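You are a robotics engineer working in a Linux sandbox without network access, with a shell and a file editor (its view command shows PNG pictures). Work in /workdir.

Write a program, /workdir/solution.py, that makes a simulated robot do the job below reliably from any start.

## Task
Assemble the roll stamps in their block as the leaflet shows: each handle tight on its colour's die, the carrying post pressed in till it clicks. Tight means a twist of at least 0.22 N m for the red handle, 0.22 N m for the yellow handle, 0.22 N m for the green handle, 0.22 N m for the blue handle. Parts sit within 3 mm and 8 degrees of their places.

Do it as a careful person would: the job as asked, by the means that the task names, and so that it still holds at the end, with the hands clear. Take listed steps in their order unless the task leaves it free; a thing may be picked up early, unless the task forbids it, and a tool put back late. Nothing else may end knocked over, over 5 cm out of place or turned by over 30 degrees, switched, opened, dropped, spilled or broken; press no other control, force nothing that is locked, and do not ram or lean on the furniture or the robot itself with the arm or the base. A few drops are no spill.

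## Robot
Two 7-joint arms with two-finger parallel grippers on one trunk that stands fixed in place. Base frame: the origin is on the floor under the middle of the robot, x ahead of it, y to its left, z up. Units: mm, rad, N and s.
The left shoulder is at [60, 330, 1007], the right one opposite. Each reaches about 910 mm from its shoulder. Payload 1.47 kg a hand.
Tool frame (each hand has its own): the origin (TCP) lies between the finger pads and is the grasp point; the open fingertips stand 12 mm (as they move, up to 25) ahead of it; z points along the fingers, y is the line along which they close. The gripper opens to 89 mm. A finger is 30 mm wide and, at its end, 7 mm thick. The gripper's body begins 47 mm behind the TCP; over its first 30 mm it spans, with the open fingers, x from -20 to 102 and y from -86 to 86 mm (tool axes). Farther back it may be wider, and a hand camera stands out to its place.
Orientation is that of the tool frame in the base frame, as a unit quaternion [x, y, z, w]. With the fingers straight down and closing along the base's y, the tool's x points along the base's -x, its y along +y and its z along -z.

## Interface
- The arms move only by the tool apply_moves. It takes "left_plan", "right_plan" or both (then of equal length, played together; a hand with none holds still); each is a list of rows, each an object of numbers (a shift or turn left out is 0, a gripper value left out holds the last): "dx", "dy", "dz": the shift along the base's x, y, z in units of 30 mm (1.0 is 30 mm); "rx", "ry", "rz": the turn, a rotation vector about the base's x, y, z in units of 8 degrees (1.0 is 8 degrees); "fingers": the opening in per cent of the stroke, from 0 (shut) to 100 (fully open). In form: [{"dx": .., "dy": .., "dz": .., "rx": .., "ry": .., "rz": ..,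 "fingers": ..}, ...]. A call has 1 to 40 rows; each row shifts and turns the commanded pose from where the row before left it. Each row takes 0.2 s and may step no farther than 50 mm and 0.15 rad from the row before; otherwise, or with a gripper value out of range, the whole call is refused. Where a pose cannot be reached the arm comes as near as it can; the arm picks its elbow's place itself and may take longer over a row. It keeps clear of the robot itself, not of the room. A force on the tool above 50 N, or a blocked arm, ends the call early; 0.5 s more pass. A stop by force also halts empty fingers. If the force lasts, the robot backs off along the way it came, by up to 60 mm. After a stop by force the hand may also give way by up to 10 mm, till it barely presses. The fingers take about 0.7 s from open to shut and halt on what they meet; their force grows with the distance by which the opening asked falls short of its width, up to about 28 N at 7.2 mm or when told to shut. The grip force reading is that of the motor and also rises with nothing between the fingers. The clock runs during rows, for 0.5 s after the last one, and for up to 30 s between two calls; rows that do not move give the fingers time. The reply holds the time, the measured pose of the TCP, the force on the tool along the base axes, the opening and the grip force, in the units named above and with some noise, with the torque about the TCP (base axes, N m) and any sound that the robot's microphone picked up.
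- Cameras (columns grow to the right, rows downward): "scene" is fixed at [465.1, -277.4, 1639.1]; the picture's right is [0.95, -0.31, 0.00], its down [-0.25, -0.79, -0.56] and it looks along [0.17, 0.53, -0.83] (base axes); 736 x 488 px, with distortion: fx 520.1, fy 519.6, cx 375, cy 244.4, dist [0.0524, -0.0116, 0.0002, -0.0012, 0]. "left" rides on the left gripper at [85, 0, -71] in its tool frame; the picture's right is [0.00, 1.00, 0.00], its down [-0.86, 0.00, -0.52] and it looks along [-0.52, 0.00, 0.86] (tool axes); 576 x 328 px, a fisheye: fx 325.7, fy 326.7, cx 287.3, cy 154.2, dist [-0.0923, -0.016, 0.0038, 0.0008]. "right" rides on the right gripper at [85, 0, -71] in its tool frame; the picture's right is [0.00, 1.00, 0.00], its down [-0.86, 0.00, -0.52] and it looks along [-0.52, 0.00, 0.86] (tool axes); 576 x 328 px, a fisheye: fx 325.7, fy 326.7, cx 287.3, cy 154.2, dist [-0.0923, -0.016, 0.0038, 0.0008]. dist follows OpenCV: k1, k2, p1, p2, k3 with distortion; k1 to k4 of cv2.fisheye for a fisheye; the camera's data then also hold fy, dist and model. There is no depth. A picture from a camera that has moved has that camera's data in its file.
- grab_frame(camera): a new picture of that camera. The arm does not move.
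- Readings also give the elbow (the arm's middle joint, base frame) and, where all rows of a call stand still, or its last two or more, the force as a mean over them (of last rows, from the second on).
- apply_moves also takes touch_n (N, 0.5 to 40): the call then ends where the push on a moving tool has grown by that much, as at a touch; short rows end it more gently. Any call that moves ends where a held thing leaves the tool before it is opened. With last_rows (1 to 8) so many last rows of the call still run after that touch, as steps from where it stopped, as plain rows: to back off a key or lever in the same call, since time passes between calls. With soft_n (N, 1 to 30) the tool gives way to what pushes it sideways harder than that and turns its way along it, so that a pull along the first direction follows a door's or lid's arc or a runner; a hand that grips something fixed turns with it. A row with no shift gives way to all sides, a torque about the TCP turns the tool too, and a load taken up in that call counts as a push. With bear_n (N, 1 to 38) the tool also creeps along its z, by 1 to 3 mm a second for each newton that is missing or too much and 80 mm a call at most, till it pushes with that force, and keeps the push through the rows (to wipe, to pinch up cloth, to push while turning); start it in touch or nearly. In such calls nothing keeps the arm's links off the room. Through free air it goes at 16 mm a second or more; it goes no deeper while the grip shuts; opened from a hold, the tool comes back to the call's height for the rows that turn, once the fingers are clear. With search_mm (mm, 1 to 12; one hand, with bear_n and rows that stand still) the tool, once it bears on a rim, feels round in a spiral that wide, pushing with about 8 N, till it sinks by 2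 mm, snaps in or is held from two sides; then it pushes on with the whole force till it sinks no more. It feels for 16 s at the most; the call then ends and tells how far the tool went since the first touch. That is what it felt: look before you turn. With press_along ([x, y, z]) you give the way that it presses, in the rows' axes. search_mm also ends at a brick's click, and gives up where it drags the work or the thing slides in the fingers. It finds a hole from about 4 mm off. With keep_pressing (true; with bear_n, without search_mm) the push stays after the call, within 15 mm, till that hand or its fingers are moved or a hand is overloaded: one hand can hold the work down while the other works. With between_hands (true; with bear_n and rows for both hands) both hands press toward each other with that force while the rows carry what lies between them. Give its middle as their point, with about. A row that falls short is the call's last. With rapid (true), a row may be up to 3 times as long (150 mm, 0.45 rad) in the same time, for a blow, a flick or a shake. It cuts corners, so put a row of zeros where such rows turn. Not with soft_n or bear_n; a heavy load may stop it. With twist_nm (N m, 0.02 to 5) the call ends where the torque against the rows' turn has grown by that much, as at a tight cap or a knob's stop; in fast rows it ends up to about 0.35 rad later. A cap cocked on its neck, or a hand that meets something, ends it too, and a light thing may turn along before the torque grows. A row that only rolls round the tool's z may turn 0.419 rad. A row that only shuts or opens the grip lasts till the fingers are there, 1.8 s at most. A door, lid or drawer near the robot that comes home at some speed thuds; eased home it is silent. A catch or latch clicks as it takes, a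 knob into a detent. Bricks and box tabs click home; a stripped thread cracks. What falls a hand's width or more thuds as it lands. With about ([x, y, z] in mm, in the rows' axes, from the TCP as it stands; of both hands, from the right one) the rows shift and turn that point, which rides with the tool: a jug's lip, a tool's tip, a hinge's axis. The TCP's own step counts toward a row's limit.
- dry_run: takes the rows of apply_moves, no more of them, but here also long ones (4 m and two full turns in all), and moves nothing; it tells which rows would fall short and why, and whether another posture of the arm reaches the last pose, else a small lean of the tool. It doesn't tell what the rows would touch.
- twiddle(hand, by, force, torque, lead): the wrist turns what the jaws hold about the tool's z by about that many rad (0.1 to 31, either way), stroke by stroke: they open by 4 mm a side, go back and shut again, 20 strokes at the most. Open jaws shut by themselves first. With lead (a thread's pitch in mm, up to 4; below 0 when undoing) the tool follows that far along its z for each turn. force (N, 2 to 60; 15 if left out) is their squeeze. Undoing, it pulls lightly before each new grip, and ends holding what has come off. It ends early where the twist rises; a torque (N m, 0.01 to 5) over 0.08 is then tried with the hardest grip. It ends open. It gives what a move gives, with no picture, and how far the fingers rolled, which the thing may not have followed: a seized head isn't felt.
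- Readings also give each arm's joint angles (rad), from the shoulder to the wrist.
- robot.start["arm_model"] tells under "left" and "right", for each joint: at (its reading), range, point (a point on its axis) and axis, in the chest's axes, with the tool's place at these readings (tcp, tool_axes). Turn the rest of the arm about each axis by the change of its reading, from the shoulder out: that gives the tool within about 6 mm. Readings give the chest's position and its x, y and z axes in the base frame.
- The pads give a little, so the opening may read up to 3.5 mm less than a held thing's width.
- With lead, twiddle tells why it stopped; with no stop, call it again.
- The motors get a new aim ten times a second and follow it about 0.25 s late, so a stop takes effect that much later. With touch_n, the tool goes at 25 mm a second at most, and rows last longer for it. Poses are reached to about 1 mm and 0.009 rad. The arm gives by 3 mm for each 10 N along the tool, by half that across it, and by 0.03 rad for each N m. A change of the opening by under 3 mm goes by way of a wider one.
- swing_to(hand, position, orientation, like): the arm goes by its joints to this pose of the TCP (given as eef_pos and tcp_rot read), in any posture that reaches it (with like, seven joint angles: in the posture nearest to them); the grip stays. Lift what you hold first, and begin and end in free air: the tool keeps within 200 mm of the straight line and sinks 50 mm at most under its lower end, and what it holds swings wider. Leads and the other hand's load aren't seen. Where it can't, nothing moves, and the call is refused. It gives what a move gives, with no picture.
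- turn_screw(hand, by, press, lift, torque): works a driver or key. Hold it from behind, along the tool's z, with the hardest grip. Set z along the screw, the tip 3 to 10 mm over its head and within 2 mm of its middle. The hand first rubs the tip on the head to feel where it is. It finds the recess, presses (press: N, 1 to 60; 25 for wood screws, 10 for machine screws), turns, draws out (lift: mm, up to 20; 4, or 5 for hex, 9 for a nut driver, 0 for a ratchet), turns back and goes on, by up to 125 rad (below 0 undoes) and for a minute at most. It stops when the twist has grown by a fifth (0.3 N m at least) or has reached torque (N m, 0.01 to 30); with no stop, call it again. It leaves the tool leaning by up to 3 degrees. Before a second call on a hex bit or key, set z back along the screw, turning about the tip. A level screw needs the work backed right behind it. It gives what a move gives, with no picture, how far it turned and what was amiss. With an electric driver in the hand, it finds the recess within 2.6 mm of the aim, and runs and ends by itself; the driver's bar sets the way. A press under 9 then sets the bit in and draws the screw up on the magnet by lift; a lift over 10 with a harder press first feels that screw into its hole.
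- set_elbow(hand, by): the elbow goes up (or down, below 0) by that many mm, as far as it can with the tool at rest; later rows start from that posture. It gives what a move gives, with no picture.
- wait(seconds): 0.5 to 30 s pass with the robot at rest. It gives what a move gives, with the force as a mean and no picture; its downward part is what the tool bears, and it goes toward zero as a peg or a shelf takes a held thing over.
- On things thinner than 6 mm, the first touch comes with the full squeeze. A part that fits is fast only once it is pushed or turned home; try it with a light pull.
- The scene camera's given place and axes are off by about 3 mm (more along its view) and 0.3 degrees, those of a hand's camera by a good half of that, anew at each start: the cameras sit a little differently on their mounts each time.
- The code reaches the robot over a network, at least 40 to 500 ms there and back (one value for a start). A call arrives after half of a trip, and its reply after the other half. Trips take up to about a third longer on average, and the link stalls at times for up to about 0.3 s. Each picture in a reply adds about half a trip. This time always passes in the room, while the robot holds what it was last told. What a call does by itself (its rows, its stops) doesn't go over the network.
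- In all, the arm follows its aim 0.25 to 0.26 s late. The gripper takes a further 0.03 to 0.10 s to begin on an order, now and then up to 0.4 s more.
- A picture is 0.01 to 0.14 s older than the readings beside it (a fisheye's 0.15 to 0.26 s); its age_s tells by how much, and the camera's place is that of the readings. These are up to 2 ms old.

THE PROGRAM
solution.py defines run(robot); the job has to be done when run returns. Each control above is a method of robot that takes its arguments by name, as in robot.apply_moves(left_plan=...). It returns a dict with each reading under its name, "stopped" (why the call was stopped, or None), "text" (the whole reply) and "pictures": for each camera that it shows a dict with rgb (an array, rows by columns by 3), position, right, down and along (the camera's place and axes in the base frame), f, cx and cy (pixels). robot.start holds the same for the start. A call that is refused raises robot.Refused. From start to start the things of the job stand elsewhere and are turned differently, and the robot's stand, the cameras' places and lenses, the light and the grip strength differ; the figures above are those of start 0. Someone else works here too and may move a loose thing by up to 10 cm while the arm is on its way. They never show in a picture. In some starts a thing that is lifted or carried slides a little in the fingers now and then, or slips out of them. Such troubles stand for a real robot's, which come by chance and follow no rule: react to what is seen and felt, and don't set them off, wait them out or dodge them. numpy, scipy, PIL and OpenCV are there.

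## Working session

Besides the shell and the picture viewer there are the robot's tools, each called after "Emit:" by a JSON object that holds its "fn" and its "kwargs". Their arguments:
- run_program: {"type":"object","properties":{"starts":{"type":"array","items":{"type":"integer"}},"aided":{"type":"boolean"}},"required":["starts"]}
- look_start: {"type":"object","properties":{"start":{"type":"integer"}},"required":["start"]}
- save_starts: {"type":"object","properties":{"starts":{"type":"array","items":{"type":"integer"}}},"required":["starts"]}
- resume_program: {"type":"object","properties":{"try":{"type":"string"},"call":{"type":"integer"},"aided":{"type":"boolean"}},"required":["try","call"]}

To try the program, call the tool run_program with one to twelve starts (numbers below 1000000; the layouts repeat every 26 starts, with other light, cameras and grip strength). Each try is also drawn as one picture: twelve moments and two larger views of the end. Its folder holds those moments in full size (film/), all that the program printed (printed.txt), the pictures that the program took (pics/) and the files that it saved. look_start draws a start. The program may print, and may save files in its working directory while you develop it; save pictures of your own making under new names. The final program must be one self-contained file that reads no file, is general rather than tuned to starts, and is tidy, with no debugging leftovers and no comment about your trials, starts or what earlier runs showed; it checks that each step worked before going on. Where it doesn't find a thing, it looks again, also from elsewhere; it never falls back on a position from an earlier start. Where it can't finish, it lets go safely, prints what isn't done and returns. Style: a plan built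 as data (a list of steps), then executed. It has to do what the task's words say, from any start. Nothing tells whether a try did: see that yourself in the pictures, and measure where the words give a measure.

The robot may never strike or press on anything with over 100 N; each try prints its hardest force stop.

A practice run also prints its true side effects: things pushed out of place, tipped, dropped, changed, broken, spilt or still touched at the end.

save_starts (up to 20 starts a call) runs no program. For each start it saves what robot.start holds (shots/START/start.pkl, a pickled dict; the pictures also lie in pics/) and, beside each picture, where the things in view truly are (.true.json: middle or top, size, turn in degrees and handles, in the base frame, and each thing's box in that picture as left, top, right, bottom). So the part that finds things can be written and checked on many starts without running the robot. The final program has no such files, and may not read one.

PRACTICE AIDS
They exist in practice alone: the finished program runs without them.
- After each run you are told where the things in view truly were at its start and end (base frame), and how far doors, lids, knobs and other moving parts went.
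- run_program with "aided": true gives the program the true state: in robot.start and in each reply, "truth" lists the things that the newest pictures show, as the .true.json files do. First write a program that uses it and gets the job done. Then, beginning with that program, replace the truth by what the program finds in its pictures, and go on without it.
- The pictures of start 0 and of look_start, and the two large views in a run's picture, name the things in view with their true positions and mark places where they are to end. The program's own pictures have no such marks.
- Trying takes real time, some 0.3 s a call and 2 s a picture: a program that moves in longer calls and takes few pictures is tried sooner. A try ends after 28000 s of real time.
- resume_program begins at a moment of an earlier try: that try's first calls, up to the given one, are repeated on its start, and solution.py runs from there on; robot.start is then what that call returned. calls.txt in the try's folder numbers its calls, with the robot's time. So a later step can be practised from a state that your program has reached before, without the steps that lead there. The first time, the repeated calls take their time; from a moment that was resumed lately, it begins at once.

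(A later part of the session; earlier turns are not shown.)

Emit:
{"fn": "run_program", "kwargs": {"starts": [0,13,17,24,2,7,25,10,16,1], "aided": true}}

```text
start 0: the program ran to its end; ended at 1187 s after 514 calls; force stops 0; side effects: none; picture: runs/017_start0/film.png
truly, at the start (base frame, mm): marble stamp block middle [730.0, 198.0, 756.0], turned -86.0 degrees; red kaiser die middle [682.0, 438.0, 761.0], turned -73.0 degrees; ferrule middle [589.0, 288.0, 745.0], turned -16.0 degrees; yellow cross die middle [591.0, 545.0, 761.0], turned -72.0 degrees; ferrule middle [641.0, 254.0, 745.0], turned -21.0 degrees; green star die middle [835.0, 549.0, 761.0], turned -42.0 degrees; ferrule middle [644.0, 32.0, 745.0], turned 12.0 degrees; blue flower die middle [571.0, 356.0, 761.0], turned -61.0 degrees; ferrule middle [603.0, 169.0, 745.0], turned 8.0 degrees; red handle middle [801.0, -64.0, 770.0], turned -15.0 degrees; yellow handle middle [566.0, 24.0, 770.0], turned -5.0 degrees; green handle middle [645.0, -17.0, 770.0], turned 0.0 degrees; blue handle middle [536.0, -51.0, 770.0], turned -6.0 degrees; carrying post middle [892.0, 15.0, 808.0], turned -93.0 degrees; starter tin middle [629.0, -300.0, 749.0], turned -84.0 degrees; sea salt box middle [729.0, -300.0, 749.0], turned -94.0 degrees
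truly, at the end (base frame, mm): marble stamp block middle [730.0, 198.0, 756.0], turned -86.0 degrees; red kaiser die middle [723.0, 324.0, 781.0], turned -88.0 degrees; ferrule middle [739.0, 71.0, 789.0], turned -45.0 degrees; yellow cross die middle [726.0, 251.0, 781.0], turned -87.0 degrees; ferrule middle [734.0, 144.0, 789.0], turned -34.0 degrees; green star die middle [734.0, 145.0, 781.0], turned -148.0 degrees; ferrule middle [727.0, 251.0, 789.0], turned 61.0 degrees; blue flower die middle [739.0, 71.0, 781.0], turned -89.0 degrees; ferrule middle [721.0, 325.0, 789.0], turned 21.0 degrees; red handle middle [720.0, 324.0, 824.0], turned 63.0 degrees; yellow handle middle [726.0, 251.0, 824.0], turned 75.0 degrees; green handle middle [734.0, 145.0, 824.0], turned 71.0 degrees; blue handle middle [739.0, 71.0, 824.0], turned 74.0 degrees; carrying post middle [730.0, 198.0, 822.0], turned -85.0 degrees; green mailer left front ear middle [566.0, -486.0, 741.0], turned to -0.0 degrees (shut 90.0, open 0.0); green mailer left wall top middle [650.0, -442.0, 741.0], turned to 0.0 degrees (shut 90.0, open 0.0)
truly, parts that move: green mailer left front ear turns from 90 (shut) to 0 (open) degrees: -0 at the start, -0 to -0 on the way, -0 at the end; green mailer left wall top turns from 90 (shut) to 0 (open) degrees: 0 at the start, 0 to 0 on the way, 0 at the end
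All four stamps are assembled and the post has clicked.

start 13: the program ran to its end; ended at 1360 s after 597 calls; force stops 0; side effects: none; picture: runs/017_start13/film.png
truly, at the start (base frame, mm): marble stamp block middle [722.0, 197.0, 756.0], turned -87.0 degrees; red kaiser die middle [721.0, 431.0, 761.0], turned -95.0 degrees; ferrule middle [622.0, 313.0, 745.0], turned 34.0 degrees; yellow cross die middle [575.0, 516.0, 761.0], turned -72.0 degrees; ferrule middle [615.0, 252.0, 745.0], turned -35.0 degrees; green star die middle [718.0, 539.0, 761.0], turned -29.0 degrees; ferrule middle [552.0, 145.0, 745.0], turned 30.0 degrees; blue flower die middle [624.0, 434.0, 761.0], turned -12.0 degrees; ferrule middle [561.0, 88.0, 745.0], turned -17.0 degrees; red handle middle [785.0, -177.0, 770.0], turned 5.0 degrees; yellow handle middle [575.0, -32.0, 770.0], turned 11.0 degrees; green handle middle [716.0, -77.0, 770.0], turned 0.0 degrees; blue handle middle [667.0, -188.0, 770.0], turned 28.0 degrees; carrying post middle [875.0, -61.0, 808.0], turned -110.0 degrees
truly, at the end (base frame, mm): marble stamp block middle [722.0, 197.0, 756.0], turned -87.0 degrees; red kaiser die middle [718.0, 324.0, 781.0], turned -88.0 degrees; ferrule middle [725.0, 144.0, 789.0], turned 20.0 degrees; yellow cross die middle [719.0, 250.0, 781.0], turned -88.0 degrees; ferrule middle [716.0, 324.0, 789.0], turned -15.0 degrees; green star die middle [725.0, 144.0, 781.0], turned -89.0 degrees; ferrule middle [719.0, 250.0, 789.0], turned 32.0 degrees; blue flower die middle [729.0, 70.0, 781.0], turned -90.0 degrees; ferrule middle [729.0, 70.0, 789.0], turned -17.0 degrees; red handle middle [715.0, 324.0, 824.0], turned 105.0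 degrees; yellow handle middle [719.0, 250.0, 824.0], turned 92.0 degrees; green handle middle [725.0, 144.0, 824.0], turned 68.0 degrees; blue handle middle [729.0, 70.0, 824.0], turned 107.0 degrees; carrying post middle [787.0, 195.0, 770.0], turned -86.0 degrees; green mailer left front ear middle [566.0, -486.0, 741.0], turned to -0.0 degrees (shut 90.0, open 0.0); green mailer left wall top middle [650.0, -442.0, 741.0], turned to 0.0 degrees (shut 90.0, open 0.0)
truly, parts that move: green mailer left front ear turns from 90 (shut) to 0 (open) degrees: -0 at the start, -0 to -0 on the way, -0 at the end; green mailer left wall top turns from 90 (shut) to 0 (open) degrees: 0 at the start, 0 to 0 on the way, 0 at the end
Stopped, as there is no way to take the post. Not fitted: post.

start 17: the program ran to its end; ended at 1267 s after 537 calls; force stops 0; side effects: none; picture: runs/017_start17/film.png
truly, at the start (base frame, mm): marble stamp block middle [745.0, 149.0, 756.0], turned -92.0 degrees; red kaiser die middle [824.0, 453.0, 761.0], turned -90.0 degrees; ferrule middle [665.0, 206.0, 745.0], turned 18.0 degrees; yellow cross die middle [677.0, 559.0, 761.0], turned -59.0 degrees; ferrule middle [634.0, 281.0, 745.0], turned -37.0 degrees; green star die middle [922.0, 491.0, 761.0], turned -78.0 degrees; ferrule middle [564.0, 137.0, 745.0], turned -31.0 degrees; blue flower die middle [676.0, 371.0, 761.0], turned -19.0 degrees; ferrule middle [535.0, 193.0, 745.0], turned 20.0 degrees; red handle middle [713.0, -166.0, 770.0], turned -36.0 degrees; yellow handle middle [580.0, -86.0, 770.0], turned 1.0 degrees; green handle middle [654.0, -23.0, 770.0], turned 16.0 degrees; blue handle middle [639.0, -163.0, 770.0], turned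 6.0 degrees; carrying post middle [794.0, -95.0, 808.0], turned -86.0 degrees; starter tin middle [629.0, -300.0, 749.0], turned -84.0 degrees; small stand middle [794.0, -95.0, 753.0], turned -86.0 degrees
truly, at the end (base frame, mm): marble stamp block middle [745.0, 149.0, 756.0], turned -92.0 degrees; red kaiser die middle [752.0, 275.0, 781.0], turned -94.0 degrees; ferrule middle [749.0, 276.0, 789.0], turned 28.0 degrees; yellow cross die middle [747.0, 202.0, 781.0], turned -93.0 degrees; ferrule middle [746.0, 202.0, 789.0], turned -55.0 degrees; green star die middle [743.0, 96.0, 781.0], turned -154.0 degrees; ferrule middle [741.0, 23.0, 789.0], turned -66.0 degrees; blue flower die middle [741.0, 22.0, 781.0], turned -95.0 degrees; ferrule middle [744.0, 97.0, 789.0], turned 26.0 degrees; red handle middle [749.0, 276.0, 824.0], turned 59.0 degrees; yellow handle middle [747.0, 202.0, 824.0], turned 92.0 degrees; green handle middle [743.0, 96.0, 824.0], turned 84.0 degrees; blue handle middle [741.0, 22.0, 824.0], turned 66.0 degrees; carrying post middle [745.0, 149.0, 822.0], turned -91.0 degrees; green mailer left front ear middle [566.0, -486.0, 741.0], turned to -0.0 degrees (shut 90.0, open 0.0); green mailer left wall top middle [650.0, -442.0, 741.0], turned to 0.0 degrees (shut 90.0, open 0.0)
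truly, parts that move: green mailer left front ear turns from 90 (shut) to 0 (open) degrees: -0 at the start, -0 to -0 on the way, -0 at the end; green mailer left wall top turns from 90 (shut) to 0 (open) degrees: 0 at the start, 0 to 0 on the way, 0 at the end; green mailer left inner wall turns from 90 (shut) to 0 (open) degrees: 0 at the start, 0 to 0 on the way, 0 at the end
All four stamps are assembled and the post has clicked.

start 24: the program ran to its end; ended at 1104 s after 416 calls; force stops 0; side effects: none; picture: runs/017_start24/film.png
truly, at the start (base frame, mm): marble stamp block middle [722.0, 189.0, 756.0], turned -76.0 degrees; red kaiser die middle [669.0, 422.0, 761.0], turned -91.0 degrees; ferrule middle [546.0, 253.0, 745.0], turned -8.0 degrees; yellow cross die middle [624.0, 508.0, 761.0], turned -74.0 degrees; ferrule middle [596.0, 258.0, 745.0], turned 19.0 degrees; green star die middle [796.0, 459.0, 761.0], turned -31.0 degrees; ferrule middle [559.0, 167.0, 745.0], turned -19.0 degrees; blue flower die middle [569.0, 357.0, 761.0], turned -37.0 degrees; ferrule middle [609.0, 33.0, 745.0], turned -11.0 degrees; red handle middle [740.0, -190.0, 770.0], turned 5.0 degrees; yellow handle middle [711.0, -122.0, 770.0], turned 26.0 degrees; green handle middle [581.0, -62.0, 770.0], turned 32.0 degrees; blue handle middle [647.0, -141.0, 770.0], turned -25.0 degrees; carrying post middle [877.0, -75.0, 808.0], turned -102.0 degrees; starter tin middle [629.0, -300.0, 749.0], turned -84.0 degrees; sea salt box middle [729.0, -300.0, 749.0], turned -94.0 degrees
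truly, at the end (base frame, mm): marble stamp block middle [722.0, 189.0, 756.0], turned -76.0 degrees; red kaiser die middle [694.0, 313.0, 781.0], turned -78.0 degrees; ferrule middle [754.0, 66.0, 789.0], turned -11.0 degrees; yellow cross die middle [709.0, 240.0, 781.0], turned -77.0 degrees; ferrule middle [692.0, 312.0, 789.0], turned 31.0 degrees; green star die middle [736.0, 138.0, 781.0], turned -78.0 degrees; ferrule middle [710.0, 240.0, 789.0], turned -8.0 degrees; blue flower die middle [754.0, 66.0, 781.0], turned -79.0 degrees; ferrule middle [735.0, 138.0, 789.0], turned -14.0 degrees; red handle middle [691.0, 312.0, 824.0], turned 104.0 degrees; yellow handle middle [709.0, 240.0, 824.0], turned 106.0 degrees; green handle middle [736.0, 138.0, 824.0], turned 102.0 degrees; blue handle middle [754.0, 66.0, 824.0], turned 43.0 degrees; carrying post middle [722.0, 189.0, 822.0], turned -76.0 degrees; green mailer left front ear middle [566.0, -486.0, 741.0], turned to -0.0 degrees (shut 90.0, open 0.0); green mailer left wall top middle [650.0, -442.0, 741.0], turned to 0.0 degrees (shut 90.0, open 0.0)
truly, parts that move: green mailer left front ear turns from 90 (shut) to 0 (open) degrees: -0 at the start, -0 to -0 on the way, -0 at the end; green mailer left wall top turns from 90 (shut) to 0 (open) degrees: 0 at the start, 0 to 0 on the way, 0 at the end
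All four stamps are assembled and the post has clicked.

start 2: the program ran to its end; ended at 998 s after 468 calls; force stops 0; side effects: none; picture: runs/017_start2/film.png
truly, at the start (base frame, mm): marble stamp block middle [753.0, 201.0, 756.0], turned -93.0 degrees; red kaiser die middle [690.0, 462.0, 761.0], turned -87.0 degrees; ferrule middle [559.0, 195.0, 745.0], turned -30.0 degrees; yellow cross die middle [621.0, 509.0, 761.0], turned -83.0 degrees; ferrule middle [663.0, 249.0, 745.0], turned 6.0 degrees; green star die middle [823.0, 491.0, 761.0], turned -55.0 degrees; ferrule middle [655.0, 115.0, 745.0], turned 8.0 degrees; blue flower die middle [612.0, 399.0, 761.0], turned -27.0 degrees; ferrule middle [618.0, 177.0, 745.0], turned 17.0 degrees; red handle middle [714.0, -167.0, 770.0], turned -24.0 degrees; yellow handle middle [546.0, 7.0, 770.0], turned -15.0 degrees; green handle middle [726.0, -83.0, 770.0], turned 17.0 degrees; blue handle middle [695.0, -18.0, 770.0], turned -11.0 degrees; carrying post middle [843.0, -113.0, 808.0], turned -105.0 degrees; green sheer curtain middle [410.0, 779.0, 1247.0], its own corners [[297.0, 809.0, 282.0], [704.0, 852.0, 99.0], [660.0, 811.0, 2385.0], [11.0, 789.0, 2385.0]], 3% lying open; starter tin middle [629.0, -300.0, 749.0], turned -84.0 degrees
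truly, at the end (base frame, mm): marble stamp block middle [753.0, 201.0, 756.0], turned -93.0 degrees; red kaiser die middle [763.0, 328.0, 781.0], turned -95.0 degrees; ferrule middle [756.0, 254.0, 789.0], turned -19.0 degrees; yellow cross die middle [756.0, 254.0, 781.0], turned -94.0 degrees; ferrule middle [751.0, 148.0, 789.0], turned -14.0 degrees; green star die middle [750.0, 148.0, 781.0], turned -95.0 degrees; ferrule middle [746.0, 75.0, 789.0], turned -6.0 degrees; blue flower die middle [746.0, 75.0, 781.0], turned -96.0 degrees; ferrule middle [761.0, 328.0, 789.0], turned 28.0 degrees; red handle middle [760.0, 328.0, 824.0], turned 78.0 degrees; yellow handle middle [756.0, 254.0, 824.0], turned 68.0 degrees; green handle middle [750.0, 148.0, 824.0], turned 88.0 degrees; blue handle middle [746.0, 75.0, 824.0], turned 52.0 degrees; carrying post middle [753.0, 201.0, 822.0], turned -93.0 degrees; green mailer left front ear middle [566.0, -486.0, 741.0], turned to -0.0 degrees (shut 90.0, open 0.0); green mailer left wall top middle [650.0, -442.0, 741.0], turned to 0.0 degrees (shut 90.0, open 0.0)
truly, parts that move: green mailer left front ear turns from 90 (shut) to 0 (open) degrees: -0 at the start, -0 to -0 on the way, -0 at the end; green mailer left wall top turns from 90 (shut) to 0 (open) degrees: 0 at the start, 0 to 0 on the way, 0 at the end
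All four stamps are assembled and the post has clicked.

start 7: the program ran to its end; ended at 1072 s after 532 calls; force stops 0; side effects: none; picture: runs/017_start7/film.png
truly, at the start (base frame, mm): marble stamp block middle [762.0, 146.0, 756.0], turned -107.0 degrees; red kaiser die middle [694.0, 440.0, 761.0], turned -115.0 degrees; ferrule middle [567.0, 280.0, 745.0], turned 20.0 degrees; yellow cross die middle [617.0, 535.0, 761.0], turned -96.0 degrees; ferrule middle [623.0, 213.0, 745.0], turned -33.0 degrees; green star die middle [785.0, 434.0, 761.0], turned -82.0 degrees; ferrule middle [632.0, 133.0, 745.0], turned -3.0 degrees; blue flower die middle [567.0, 372.0, 761.0], turned -39.0 degrees; ferrule middle [615.0, 58.0, 745.0], turned 2.0 degrees; red handle middle [719.0, -155.0, 770.0], turned -22.0 degrees; yellow handle middle [538.0, -20.0, 770.0], turned -11.0 degrees; green handle middle [622.0, -11.0, 770.0], turned -10.0 degrees; blue handle middle [609.0, -131.0, 770.0], turned 18.0 degrees; carrying post middle [819.0, -117.0, 808.0], turned -95.0 degrees
truly, at the end (base frame, mm): marble stamp block middle [762.0, 146.0, 756.0], turned -107.0 degrees; red kaiser die middle [802.0, 266.0, 781.0], turned -109.0 degrees; ferrule middle [746.0, 96.0, 789.0], turned 2.0 degrees; yellow cross die middle [777.0, 196.0, 781.0], turned -109.0 degrees; ferrule middle [778.0, 197.0, 789.0], turned -36.0 degrees; green star die middle [746.0, 95.0, 781.0], turned -169.0 degrees; ferrule middle [800.0, 266.0, 789.0], turned 9.0 degrees; blue flower die middle [723.0, 25.0, 781.0], turned -111.0 degrees; ferrule middle [724.0, 24.0, 789.0], turned -2.0 degrees; red handle middle [800.0, 267.0, 824.0], turned 94.0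 degrees; yellow handle middle [777.0, 196.0, 824.0], turned 65.0 degrees; green handle middle [746.0, 95.0, 824.0], turned 53.0 degrees; blue handle middle [723.0, 25.0, 824.0], turned 92.0 degrees; carrying post middle [762.0, 146.0, 822.0], turned -107.0 degrees; green mailer left front ear middle [566.0, -486.0, 741.0], turned to -0.0 degrees (shut 90.0, open 0.0); green mailer left wall top middle [650.0, -442.0, 741.0], turned to 0.0 degrees (shut 90.0, open 0.0)
truly, parts that move: green mailer left front ear turns from 90 (shut) to 0 (open) degrees: -0 at the start, -0 to -0 on the way, -0 at the end; green mailer left wall top turns from 90 (shut) to 0 (open) degrees: 0 at the start, 0 to 0 on the way, 0 at the end
All four stamps are assembled and the post has clicked.

start 25: the program ran to its end; ended at 1105 s after 485 calls; force stops 0; side effects: none; picture: runs/017_start25/film.png
truly, at the start (base frame, mm): marble stamp block middle [727.0, 161.0, 756.0], turned -84.0 degrees; red kaiser die middle [726.0, 434.0, 761.0], turned -77.0 degrees; ferrule middle [545.0, 248.0, 745.0], turned -28.0 degrees; yellow cross die middle [592.0, 506.0, 761.0], turned -30.0 degrees; ferrule middle [625.0, 270.0, 745.0], turned -15.0 degrees; green star die middle [887.0, 490.0, 761.0], turned -43.0 degrees; ferrule middle [585.0, 161.0, 745.0], turned 21.0 degrees; blue flower die middle [633.0, 390.0, 761.0], turned -56.0 degrees; ferrule middle [637.0, 201.0, 745.0], turned -10.0 degrees; red handle middle [773.0, -123.0, 770.0], turned 27.0 degrees; yellow handle middle [680.0, -122.0, 770.0], turned -2.0 degrees; green handle middle [600.0, -6.0, 770.0], turned 28.0 degrees; blue handle middle [593.0, -134.0, 770.0], turned 1.0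 degrees; carrying post middle [874.0, -109.0, 808.0], turned -130.0 degrees; starter tin middle [629.0, -300.0, 749.0], turned -84.0 degrees; sea salt box middle [729.0, -300.0, 749.0], turned -94.0 degrees
truly, at the end (base frame, mm): marble stamp block middle [727.0, 161.0, 756.0], turned -84.0 degrees; red kaiser die middle [717.0, 288.0, 781.0], turned -86.0 degrees; ferrule middle [732.0, 109.0, 789.0], turned -46.0 degrees; yellow cross die middle [722.0, 214.0, 781.0], turned -85.0 degrees; ferrule middle [715.0, 288.0, 789.0], turned -26.0 degrees; green star die middle [732.0, 109.0, 781.0], turned -146.0 degrees; ferrule middle [722.0, 214.0, 789.0], turned 28.0 degrees; blue flower die middle [739.0, 35.0, 781.0], turned -88.0 degrees; ferrule middle [740.0, 35.0, 789.0], turned -23.0 degrees; red handle middle [715.0, 288.0, 824.0], turned 111.0 degrees; yellow handle middle [722.0, 214.0, 824.0], turned 77.0 degrees; green handle middle [732.0, 109.0, 824.0], turned 98.0 degrees; blue handle middle [739.0, 35.0, 824.0], turned 66.0 degrees; carrying post middle [727.0, 161.0, 822.0], turned -84.0 degrees; green mailer left front ear middle [566.0, -486.0, 741.0], turned to -0.0 degrees (shut 90.0, open 0.0); green mailer left wall top middle [650.0, -442.0, 741.0], turned to 0.0 degrees (shut 90.0, open 0.0)
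truly, parts that move: green mailer left front ear turns from 90 (shut) to 0 (open) degrees: -0 at the start, -0 to -0 on the way, -0 at the end; green mailer left wall top turns from 90 (shut) to 0 (open) degrees: 0 at the start, 0 to 0 on the way, 0 at the end; green mailer left inner wall turns from 90 (shut) to 0 (open) degrees: 0 at the start, 0 to 0 on the way, 0 at the end
All four stamps are assembled and the post has clicked.

start 10: the program ran to its end; ended at 1174 s after 591 calls; force stops 0; side effects: none; picture: runs/017_start10/film.png
truly, at the start (base frame, mm): marble stamp block middle [765.0, 192.0, 756.0], turned -107.0 degrees; red kaiser die middle [727.0, 436.0, 761.0], turned -71.0 degrees; ferrule middle [544.0, 198.0, 745.0], turned 23.0 degrees; yellow cross die middle [672.0, 547.0, 761.0], turned -92.0 degrees; ferrule middle [624.0, 254.0, 745.0], turned 16.0 degrees; green star die middle [899.0, 491.0, 761.0], turned -66.0 degrees; ferrule middle [621.0, 161.0, 745.0], turned -21.0 degrees; blue flower die middle [562.0, 347.0, 761.0], turned -39.0 degrees; ferrule middle [619.0, 75.0, 745.0], turned -2.0 degrees; red handle middle [706.0, -164.0, 770.0], turned -7.0 degrees; yellow handle middle [537.0, -68.0, 770.0], turned 5.0 degrees; green handle middle [649.0, -21.0, 770.0], turned 22.0 degrees; blue handle middle [569.0, -147.0, 770.0], turned -32.0 degrees; carrying post middle [792.0, -48.0, 808.0], turned -107.0 degrees
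truly, at the end (base frame, mm): marble stamp block middle [765.0, 192.0, 756.0], turned -107.0 degrees; red kaiser die middle [806.0, 312.0, 781.0], turned -109.0 degrees; ferrule middle [749.0, 142.0, 789.0], turned 20.0 degrees; yellow cross die middle [781.0, 242.0, 781.0], turned -109.0 degrees; ferrule middle [781.0, 243.0, 789.0], turned 11.0 degrees; green star die middle [749.0, 141.0, 781.0], turned 10.0 degrees; ferrule middle [803.0, 313.0, 789.0], turned -12.0 degrees; blue flower die middle [727.0, 70.0, 781.0], turned -111.0 degrees; ferrule middle [727.0, 71.0, 789.0], turned 8.0 degrees; red handle middle [804.0, 313.0, 824.0], turned 82.0 degrees; yellow handle middle [781.0, 242.0, 824.0], turned 99.0 degrees; green handle middle [749.0, 141.0, 824.0], turned 91.0 degrees; blue handle middle [727.0, 70.0, 824.0], turned 46.0 degrees; carrying post middle [765.0, 192.0, 822.0], turned -107.0 degrees; green mailer left front ear middle [566.0, -486.0, 741.0], turned to -0.0 degrees (shut 90.0, open 0.0); green mailer left wall top middle [650.0, -442.0, 741.0], turned to 0.0 degrees (shut 90.0, open 0.0)
truly, parts that move: green mailer left front ear turns from 90 (shut) to 0 (open) degrees: -0 at the start, -0 to -0 on the way, -0 at the end; green mailer left wall top turns from 90 (shut) to 0 (open) degrees: 0 at the start, 0 to 0 on the way, 0 at the end
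All four stamps are assembled and the post has clicked.

start 16: the program ran to its end; ended at 1018 s after 474 calls; force stops 0; side effects: none; picture: runs/017_start16/film.png
truly, at the start (base frame, mm): marble stamp block middle [753.0, 189.0, 756.0], turned -79.0 degrees; red kaiser die middle [682.0, 450.0, 761.0], turned -62.0 degrees; ferrule middle [551.0, 156.0, 745.0], turned -33.0 degrees; yellow cross die middle [584.0, 513.0, 761.0], turned -32.0 degrees; ferrule middle [614.0, 230.0, 745.0], turned 36.0 degrees; green star die middle [857.0, 484.0, 761.0], turned -84.0 degrees; ferrule middle [552.0, 218.0, 745.0], turned -12.0 degrees; blue flower die middle [569.0, 383.0, 761.0], turned -23.0 degrees; ferrule middle [580.0, 85.0, 745.0], turned 14.0 degrees; red handle middle [675.0, -138.0, 770.0], turned 9.0 degrees; yellow handle middle [612.0, -64.0, 770.0], turned 0.0 degrees; green handle middle [704.0, -25.0, 770.0], turned 4.0 degrees; blue handle middle [547.0, -59.0, 770.0], turned -24.0 degrees; carrying post middle [792.0, -140.0, 808.0], turned -68.0 degrees; starter tin middle [629.0, -300.0, 749.0], turned -84.0 degrees; sea salt box middle [729.0, -300.0, 749.0], turned -94.0 degrees
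truly, at the end (base frame, mm): marble stamp block middle [753.0, 189.0, 756.0], turned -79.0 degrees; red kaiser die middle [731.0, 314.0, 781.0], turned -81.0 degrees; ferrule middle [743.0, 241.0, 789.0], turned -21.0 degrees; yellow cross die middle [743.0, 241.0, 781.0], turned -80.0 degrees; ferrule middle [729.0, 313.0, 789.0], turned 46.0 degrees; green star die middle [764.0, 137.0, 781.0], turned -81.0 degrees; ferrule middle [764.0, 137.0, 789.0], turned -18.0 degrees; blue flower die middle [778.0, 64.0, 781.0], turned -82.0 degrees; ferrule middle [778.0, 64.0, 789.0], turned 22.0 degrees; red handle middle [729.0, 313.0, 824.0], turned 96.0 degrees; yellow handle middle [743.0, 241.0, 824.0], turned 76.0 degrees; green handle middle [764.0, 137.0, 824.0], turned 74.0 degrees; blue handle middle [778.0, 64.0, 824.0], turned 37.0 degrees; carrying post middle [753.0, 189.0, 822.0], turned -78.0 degrees; green mailer left front ear middle [566.0, -486.0, 741.0], turned to -0.0 degrees (shut 90.0, open 0.0); green mailer left wall top middle [650.0, -442.0, 741.0], turned to 0.0 degrees (shut 90.0, open 0.0)
truly, parts that move: green mailer left front ear turns from 90 (shut) to 0 (open) degrees: -0 at the start, -0 to -0 on the way, -0 at the end; green mailer left wall top turns from 90 (shut) to 0 (open) degrees: 0 at the start, 0 to 0 on the way, 0 at the end
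All four stamps are assembled and the post has clicked.

start 1: the program ran to its end; ended at 1004 s after 414 calls; force stops 0; side effects: none; picture: runs/017_start1/film.png
truly, at the start (base frame, mm): marble stamp block middle [723.0, 163.0, 756.0], turned -88.0 degrees; red kaiser die middle [718.0, 396.0, 761.0], turned -78.0 degrees; ferrule middle [547.0, 177.0, 745.0], turned -15.0 degrees; yellow cross die middle [633.0, 528.0, 761.0], turned -79.0 degrees; ferrule middle [634.0, 205.0, 745.0], turned -16.0 degrees; green star die middle [727.0, 517.0, 761.0], turned -36.0 degrees; ferrule middle [644.0, 130.0, 745.0], turned 11.0 degrees; blue flower die middle [569.0, 395.0, 761.0], turned -35.0 degrees; ferrule middle [574.0, 98.0, 745.0], turned 32.0 degrees; red handle middle [724.0, -149.0, 770.0], turned 23.0 degrees; yellow handle middle [550.0, -3.0, 770.0], turned -29.0 degrees; green handle middle [633.0, -14.0, 770.0], turned -23.0 degrees; blue handle middle [539.0, -120.0, 770.0], turned -5.0 degrees; carrying post middle [820.0, -129.0, 808.0], turned -70.0 degrees; starter tin middle [629.0, -300.0, 749.0], turned -84.0 degrees; sea salt box middle [729.0, -300.0, 749.0], turned -94.0 degrees
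truly, at the end (base frame, mm): marble stamp block middle [723.0, 163.0, 756.0], turned -88.0 degrees; red kaiser die middle [722.0, 290.0, 781.0], turned -90.0 degrees; ferrule middle [720.0, 290.0, 789.0], turned 1.0 degrees; yellow cross die middle [722.0, 216.0, 781.0], turned -90.0 degrees; ferrule middle [728.0, 35.0, 789.0], turned -32.0 degrees; green star die middle [725.0, 110.0, 781.0], turned -91.0 degrees; ferrule middle [721.0, 216.0, 789.0], turned 11.0 degrees; blue flower die middle [727.0, 36.0, 781.0], turned -91.0 degrees; ferrule middle [725.0, 109.0, 789.0], turned 35.0 degrees; red handle middle [720.0, 290.0, 824.0], turned 121.0 degrees; yellow handle middle [722.0, 216.0, 824.0], turned 48.0 degrees; green handle middle [725.0, 110.0, 824.0], turned 48.0 degrees; blue handle middle [727.0, 36.0, 824.0], turned 72.0 degrees; carrying post middle [723.0, 163.0, 822.0], turned -89.0 degrees; green mailer left front ear middle [566.0, -486.0, 741.0], turned to -0.0 degrees (shut 90.0, open 0.0); green mailer left wall top middle [650.0, -442.0, 741.0], turned to 0.0 degrees (shut 90.0, open 0.0)
truly, parts that move: green mailer left front ear turns from 90 (shut) to 0 (open) degrees: -0 at the start, -0 to -0 on the way, -0 at the end; green mailer left wall top turns from 90 (shut) to 0 (open) degrees: 0 at the start, 0 to 0 on the way, 0 at the end
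All four stamps are assembled and the post has clicked.
```

```bash
cd /workdir; for d in runs/017_start*; do echo "== $d"; grep -E "TROUBLE|locate|reply|CRASH|leaflet" $d/log.txt | grep -v "snap\|it sank" | cut -c1-135 | head -14; done
```

```text
== runs/017_start0
18 31s p6 leaflet 0.80 <893.0 277.3 740.0|0.0 0.0 2.2>
200 344s p64 TROUBLE the red handle is not where it was seen
226 386s p73 locate red handle [622.56 159.75 790.65] left 3 0.80 <622.2 160.7 740.0|0.0 0.0 0.7>
425 969s p93    reply None None OUT OF REACH
427 971s p93    reply None None OUT OF REACH
428 972s p93 TROUBLE the left arm fell short
454 1020s p102 locate post [894.70 10.01 857.00] left 3 0.73 <892.6 14.6 744.9|-0.3 -0.5 -3.0>
454 1020s p102 TROUBLE there is no way to take the post
478 1094s p111 locate post [893.71 9.94 857.00] left 3 0.73 <892.7 14.1 745.4|-0.6 -0.6 -3.4>
== runs/017_start1
16 30s p6 leaflet 0.71 <864.2 157.8 740.0|0.0 0.0 18.4>
== runs/017_start10
22 32s p6 leaflet 0.89 <955.3 163.1 740.0|0.0 0.0 3.8>
417 796s p81    reply None None OUT OF REACH
458 913s p81    reply None None OUT OF REACH
460 915s p81    reply None None OUT OF REACH
461 916s p81 TROUBLE the left arm fell short
491 962s p90 locate post [792.74 -45.19 857.00] left 3 0.81 <792.9 -48.3 740.0|0.0 0.0 162.8>
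517 1034s p95 TROUBLE the post is not where it was seen
551 1084s p104 locate post [571.03 151.19 782.87] left 3 0.73 <570.5 34.4 745.1|-77.6 -0.5 -0.6>
== runs/017_start13
16 29s p6 leaflet 0.80 <904.4 250.0 740.0|0.0 0.0 4.6>
415 994s p90 TROUBLE the post does not sit in its place
441 1043s p99 locate post [838.93 198.29 748.07] left 3 0.77 <722.0 191.5 746.0|-2.9 89.0 2.9>
441 1043s p99 TROUBLE there is no way to take the post
467 1096s p108 locate post [838.86 198.61 748.07] left 3 0.77 <721.8 192.5 746.0|-2.4 89.0 2.4>
467 1096s p108 TROUBLE there is no way to take the post
491 1146s p117 locate post [838.40 198.65 748.07] left 3 0.75 <729.3 191.5 793.2|-3.8 112.2 2.5>
491 1146s p117 TROUBLE there is no way to take the post
519 1200s p126 locate post [838.19 198.92 748.07] left 3 0.78 <721.8 191.9 746.0|-2.7 89.0 2.7>
519 1200s p126 TROUBLE there is no way to take the post
543 1248s p135 locate post [838.52 197.87 748.07] left 3 0.78 <722.0 191.8 746.0|-2.8 89.0 2.8>
543 1248s p135 TROUBLE there is no way to take the post
567 1298s p144 locate post [839.00 198.59 748.07] left 3 0.77 <722.0 191.4 746.0|-2.8 89.0 2.9>
567 1298s p144 TROUBLE there is no way to take the post
== runs/017_start16
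16 29s p6 leaflet 0.80 <916.6 130.7 740.0|0.0 0.0 -8.1>
221 438s p64 TROUBLE the yellow handle is not where it was seen
245 479s p73 locate yellow handle [658.99 -5.87 790.65] left 3 0.78 <659.3 -5.3 740.0|0.0 0.0 -3.6>
== runs/017_start17
16 32s p6 leaflet 0.91 <950.4 139.2 740.0|0.0 0.0 5.8>
67 143s p25 TROUBLE the fingers met something on their way to the green die
91 189s p34 locate green die [921.94 491.32 753.25] left 3 0.77 <921.9 490.9 740.0|0.0 0.0 42.0>
99 208s p37 TROUBLE the green die is not where it was seen
123 253s p46 locate green die [922.92 484.96 753.25] left 3 0.77 <922.9 484.5 740.0|0.0 0.0 42.3>
187 369s p67 TROUBLE the fingers met something on their way to the yellow ferrule
211 412s p76 locate yellow ferrule [633.22 281.30 745.00] left 3 0.84 <633.5 280.9 740.0|0.0 0.0 0.9>
== runs/017_start2
16 30s p6 leaflet 0.82 <897.7 313.6 740.0|0.0 0.0 3.0>
33 78s p13 TROUBLE the red die is not where it was seen
63 125s p22 locate red die [750.70 539.88 753.25] left 3 0.83 <750.6 539.1 740.0|0.0 0.0 55.2>
== runs/017_start24
16 33s p6 leaflet 0.87 <928.7 258.5 740.0|0.0 0.0 -7.0>
== runs/017_start25
18 31s p6 leaflet 0.76 <895.1 228.2 740.0|0.0 0.0 -14.4>
24 66s p9 locate post [878.05 -108.00 857.00] left 3 0.68 <875.7 -110.3 740.0|0.0 0.0 140.2>
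166 317s p55    reply None stopped in row 7 (left hand): the held thing left the tool; the commanded pose is now the measured one 
166 317s p55 TROUBLE the part slipped out of the fingers
190 357s p64 locate green ferrule [539.63 277.31 745.00] left 3 0.86 <540.1 277.4 740.0|0.0 0.0 -0.4>
== runs/017_start7
22 34s p6 leaflet 0.87 <952.1 292.8 740.0|0.0 0.0 4.3>
91 155s p28 TROUBLE the blue die is not where it was seen
121 199s p37 locate blue die [643.26 355.67 753.25] left 3 0.78 <642.6 356.5 740.0|0.0 0.0 9.8>
247 415s p73    reply None None OUT OF REACH
```

```bash
cd /workdir && awk '/STEP place_part post/{f=1} f' runs/017_start13/log.txt | head -22 | cut -c1-200; echo; awk '/STEP place_part post/{f=1} f' runs/017_start10/log.txt | grep -v "assigned\|block" | head -50 | cut -c1-170
```

```text
373 886s p78 STEP place_part post
373 886s p78 plan post right [0 54 60] rest <865.3 -56.3 870.5|145.7 -25.3 84.1> <610.0 20.0 740.0|0.0 -0.0 -30.0>
377 901s p79 sight post 0.69 <-3.5 -1.0 0.0|-0.0 0.0 -0.1>
379 903s p80 sight post 0.76 <0.5 0.1 0.0|0.0 -0.0 0.0>
382 908s p81 sight post 0.74 <0.4 -1.7 0.0|0.0 -0.0 0.3>
382 908s p81 picked post 54.20 <-101.3 1.9 74.5|-155.9 -0.0 -89.8> <-0.2 -0.3 0.7|0.0 -0.0 0.0>
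385 914s p82 hold post 0.73 0.81 19.94 <19.7 -0.0 2.5|-0.0 -9.7 0.0>
388 920s p82 plan post left [0 54 10] seat <608.5 20.9 866.8|170.8 -45.8 14.9> <722.0 197.5 760.0|-0.0 0.0 3.0>
392 930s p83 sight post 0.81 <0.9 1.4 0.0|-0.0 0.0 -0.2>
394 932s p84 sight post 0.85 <0.5 0.0 0.0|0.0 -0.0 0.3>
397 938s p85 sight post 0.85 <-0.0 -0.5 0.0|0.0 -0.0 0.2>
397 938s p85 picked post 54.00 <-19.7 -1.3 126.6|-178.9 0.1 -15.6> <1.0 0.1 1.4|-0.0 0.0 -0.2>
400 944s p86 hold post 0.80 0.81 4.69 <-4.7 -0.0 0.4|-0.0 2.4 -0.0>
400 944s p86 measure block 0.77 <0.4 -0.1 0.0|0.0 0.0 0.2>
402 948s p86 lowered post 11.90 [0.40 0.30 0.70] <1.1 -0.5 -11.9|-0.2 -0.1 -0.2>
403 948s p87 hold post 0.81 0.82 4.71 <-4.7 -0.0 0.3|-0.0 2.4 -0.0>
405 967s p87 sunk 10.80 <0.9 -1.0 -10.8|0.5 0.7 -1.3>
407 968s p88 hold post 0.79 0.82 4.91 <-4.7 -0.0 1.0|-0.0 2.4 -0.0>
407 968s p88 measure block 0.74 <0.1 0.1 0.0|0.0 0.0 -0.1>
409 973s p88 lowered post 10.80 [0.00 0.30 -0.30] <2.2 0.3 -10.6|-0.1 0.0 -0.2>
410 973s p89 hold post 0.81 0.82 4.93 <-4.8 -0.0 1.0|-0.0 2.4 -0.0>
412 992s p89 sunk 9.50 <3.1 -1.8 -9.1|-0.4 0.3 0.9>

457 909s p81 STEP place_part post
457 909s p81 plan post left [0 54 35] rest <787.7 -44.3 871.1|165.0 -25.1 52.0> <570.0 50.0 740.0|-0.0 -0.0 -60.0>
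458 913s p81    reply None None OUT OF REACH
460 915s p81    reply None None OUT OF REACH
461 916s p81 TROUBLE the left arm fell short
461 916s p81 STEP place_part post
491 962s p90 locate post [792.74 -45.19 857.00] left 3 0.81 <792.9 -48.3 740.0|0.0 0.0 162.8>
491 962s p90 plan post right [0 54 35] rest <787.4 -46.6 865.1|165.0 -25.0 52.0> <570.0 50.0 740.0|0.0 -0.0 0.0>
497 1004s p91 sight post 0.77 <0.0 2.0 0.0|-0.0 -0.0 -0.1>
499 1005s p92 sight post 0.74 <-1.3 0.7 0.0|-0.0 -0.0 -0.1>
502 1010s p93 sight post 0.69 <0.2 0.5 0.0|-0.0 -0.0 -0.0>
502 1010s p93 picked post 54.10 <-68.1 -1.1 109.2|-171.4 -0.4 -54.4> <-0.8 0.3 -3.4|-0.0 -0.0 0.0>
507 1016s p94 hold post 0.82 0.84 10.83 <-10.8 -0.0 0.0|-0.0 5.1 -0.0>
510 1022s p94 plan post left [0 54 15] seat <567.4 50.0 866.6|178.5 -0.0 23.5> <764.6 191.4 760.0|-0.0 0.0 -17.4>
516 1033s p95 sight post 0.12 <-1.7 -8.8 0.0|0.0 0.0 0.1>
517 1034s p95 TROUBLE the post is not where it was seen
517 1034s p95 STEP place_part post
551 1084s p104 locate post [571.03 151.19 782.87] left 3 0.73 <570.5 34.4 745.1|-77.6 -0.5 -0.6>
551 1084s p104 plan post left [90 16 -20] rest <570.3 159.6 777.1|92.1 -92.9 51.4> <570.0 50.0 740.0|0.0 0.0 180.0>
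553 1116s p105 sight post 0.83 <-0.5 -0.2 1.0|-0.0 0.2 0.0>
555 1118s p106 sight post 0.80 <0.4 -0.1 0.3|-0.0 0.0 0.0>
558 1122s p107 sight post 0.76 <0.1 0.0 -0.1|0.0 -0.2 -0.0>
558 1122s p107 picked post 16.10 <39.2 0.4 123.3|-116.4 -116.6 20.7> <0.0 0.0 -0.0|0.0 -0.0 -0.0>
561 1127s p108 hold post 0.79 0.79 1.15 <-0.0 1.1 0.1|0.6 0.0 -0.0>
564 1132s p108 plan post left [0 54 15] seat <567.4 50.0 866.6|178.5 -0.0 23.5> <765.2 191.7 760.0|-0.0 0.0 -17.4>
566 1136s p109 sight post 0.85 <-0.3 -1.1 0.0|0.0 -0.0 0.2>
570 1139s p110 sight post 0.83 <0.2 0.2 0.0|0.0 -0.0 0.2>
573 1144s p111 sight post 0.81 <-0.1 -0.5 0.0|0.0 -0.0 0.0>
573 1144s p111 picked post 53.90 <-30.2 -0.5 124.5|-178.3 0.2 -23.4> <0.8 0.0 1.5|0.0 -0.0 -0.0>
578 1151s p112 hold post 0.83 0.82 5.93 <-5.8 0.0 1.1|0.0 2.9 -0.0>
580 1156s p112 lowered post 1.20 [-0.20 0.10 0.40] <1.0 -0.3 -1.0|-0.3 -0.1 -0.2>
580 1156s p112 sunk 1.20 <1.0 -0.3 -1.0|-0.3 -0.1 -0.2>
583 1158s p113 seated post 0.87 <-0.6 -0.6 0.0|0.0 0.0 0.1>
583 1158s p113 STEP press_post post
586 1164s p113    reply snap stopped in row 14 (left hand): the force on the tool changed by as much as was asked; the commanded pose now lies on the row's line, as far a
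588 1168s p113 pressed True <-0.2 -0.4 -2.9|0.3 0.6 0.2>
589 1169s p113 STEP clear_hands
591 1174s p113 END cpu 142.68
```

```bash
cd /workdir && python3 dev/show.py runs/017_start13 82 85 86 87 88 89 -t | cut -c1-220; python3 dev/show.py runs/017_start10 112 -t | cut -c1-220;  python3 dev/show.py runs/017_start13 82 85 86 89 -z
```

```text
p82 post [610.5  20.7 815.5]
    {'name': 'carrying post', 'centre': [612.0, 22.0, 815.0], 'yaw': -120.0, 'tilt': 1, 'foot_top_z': [753.0, 878.0]}
p85 None None
p86 post [721.5 197.8 840.8]
    {'name': 'carrying post', 'centre': [721.0, 198.0, 841.0], 'yaw': -88.0, 'tilt': 0, 'foot_top_z': [779.0, 903.0]}
p87 post [720.8 197.4 833.9]
    {'name': 'carrying post', 'centre': [720.0, 197.0, 834.0], 'yaw': -87.0, 'tilt': 0, 'foot_top_z': [772.0, 896.0]}
p88 post [722.2 196.9 840.8]
    {'name': 'carrying post', 'centre': [720.0, 197.0, 842.0], 'yaw': -87.0, 'tilt': 2, 'foot_top_z': [780.0, 904.0]}
p89 post [722.5 196.6 832.8]
    {'name': 'carrying post', 'centre': [721.0, 196.0, 834.0], 'yaw': -87.0, 'tilt': 2, 'foot_top_z': [772.0, 896.0]}
p112 post [765.1 192.4 840.4]
    {'name': 'carrying post', 'centre': [765.0, 192.0, 840.0], 'yaw': -107.0, 'tilt': 0, 'foot_top_z': [778.0, 903.0]}
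```

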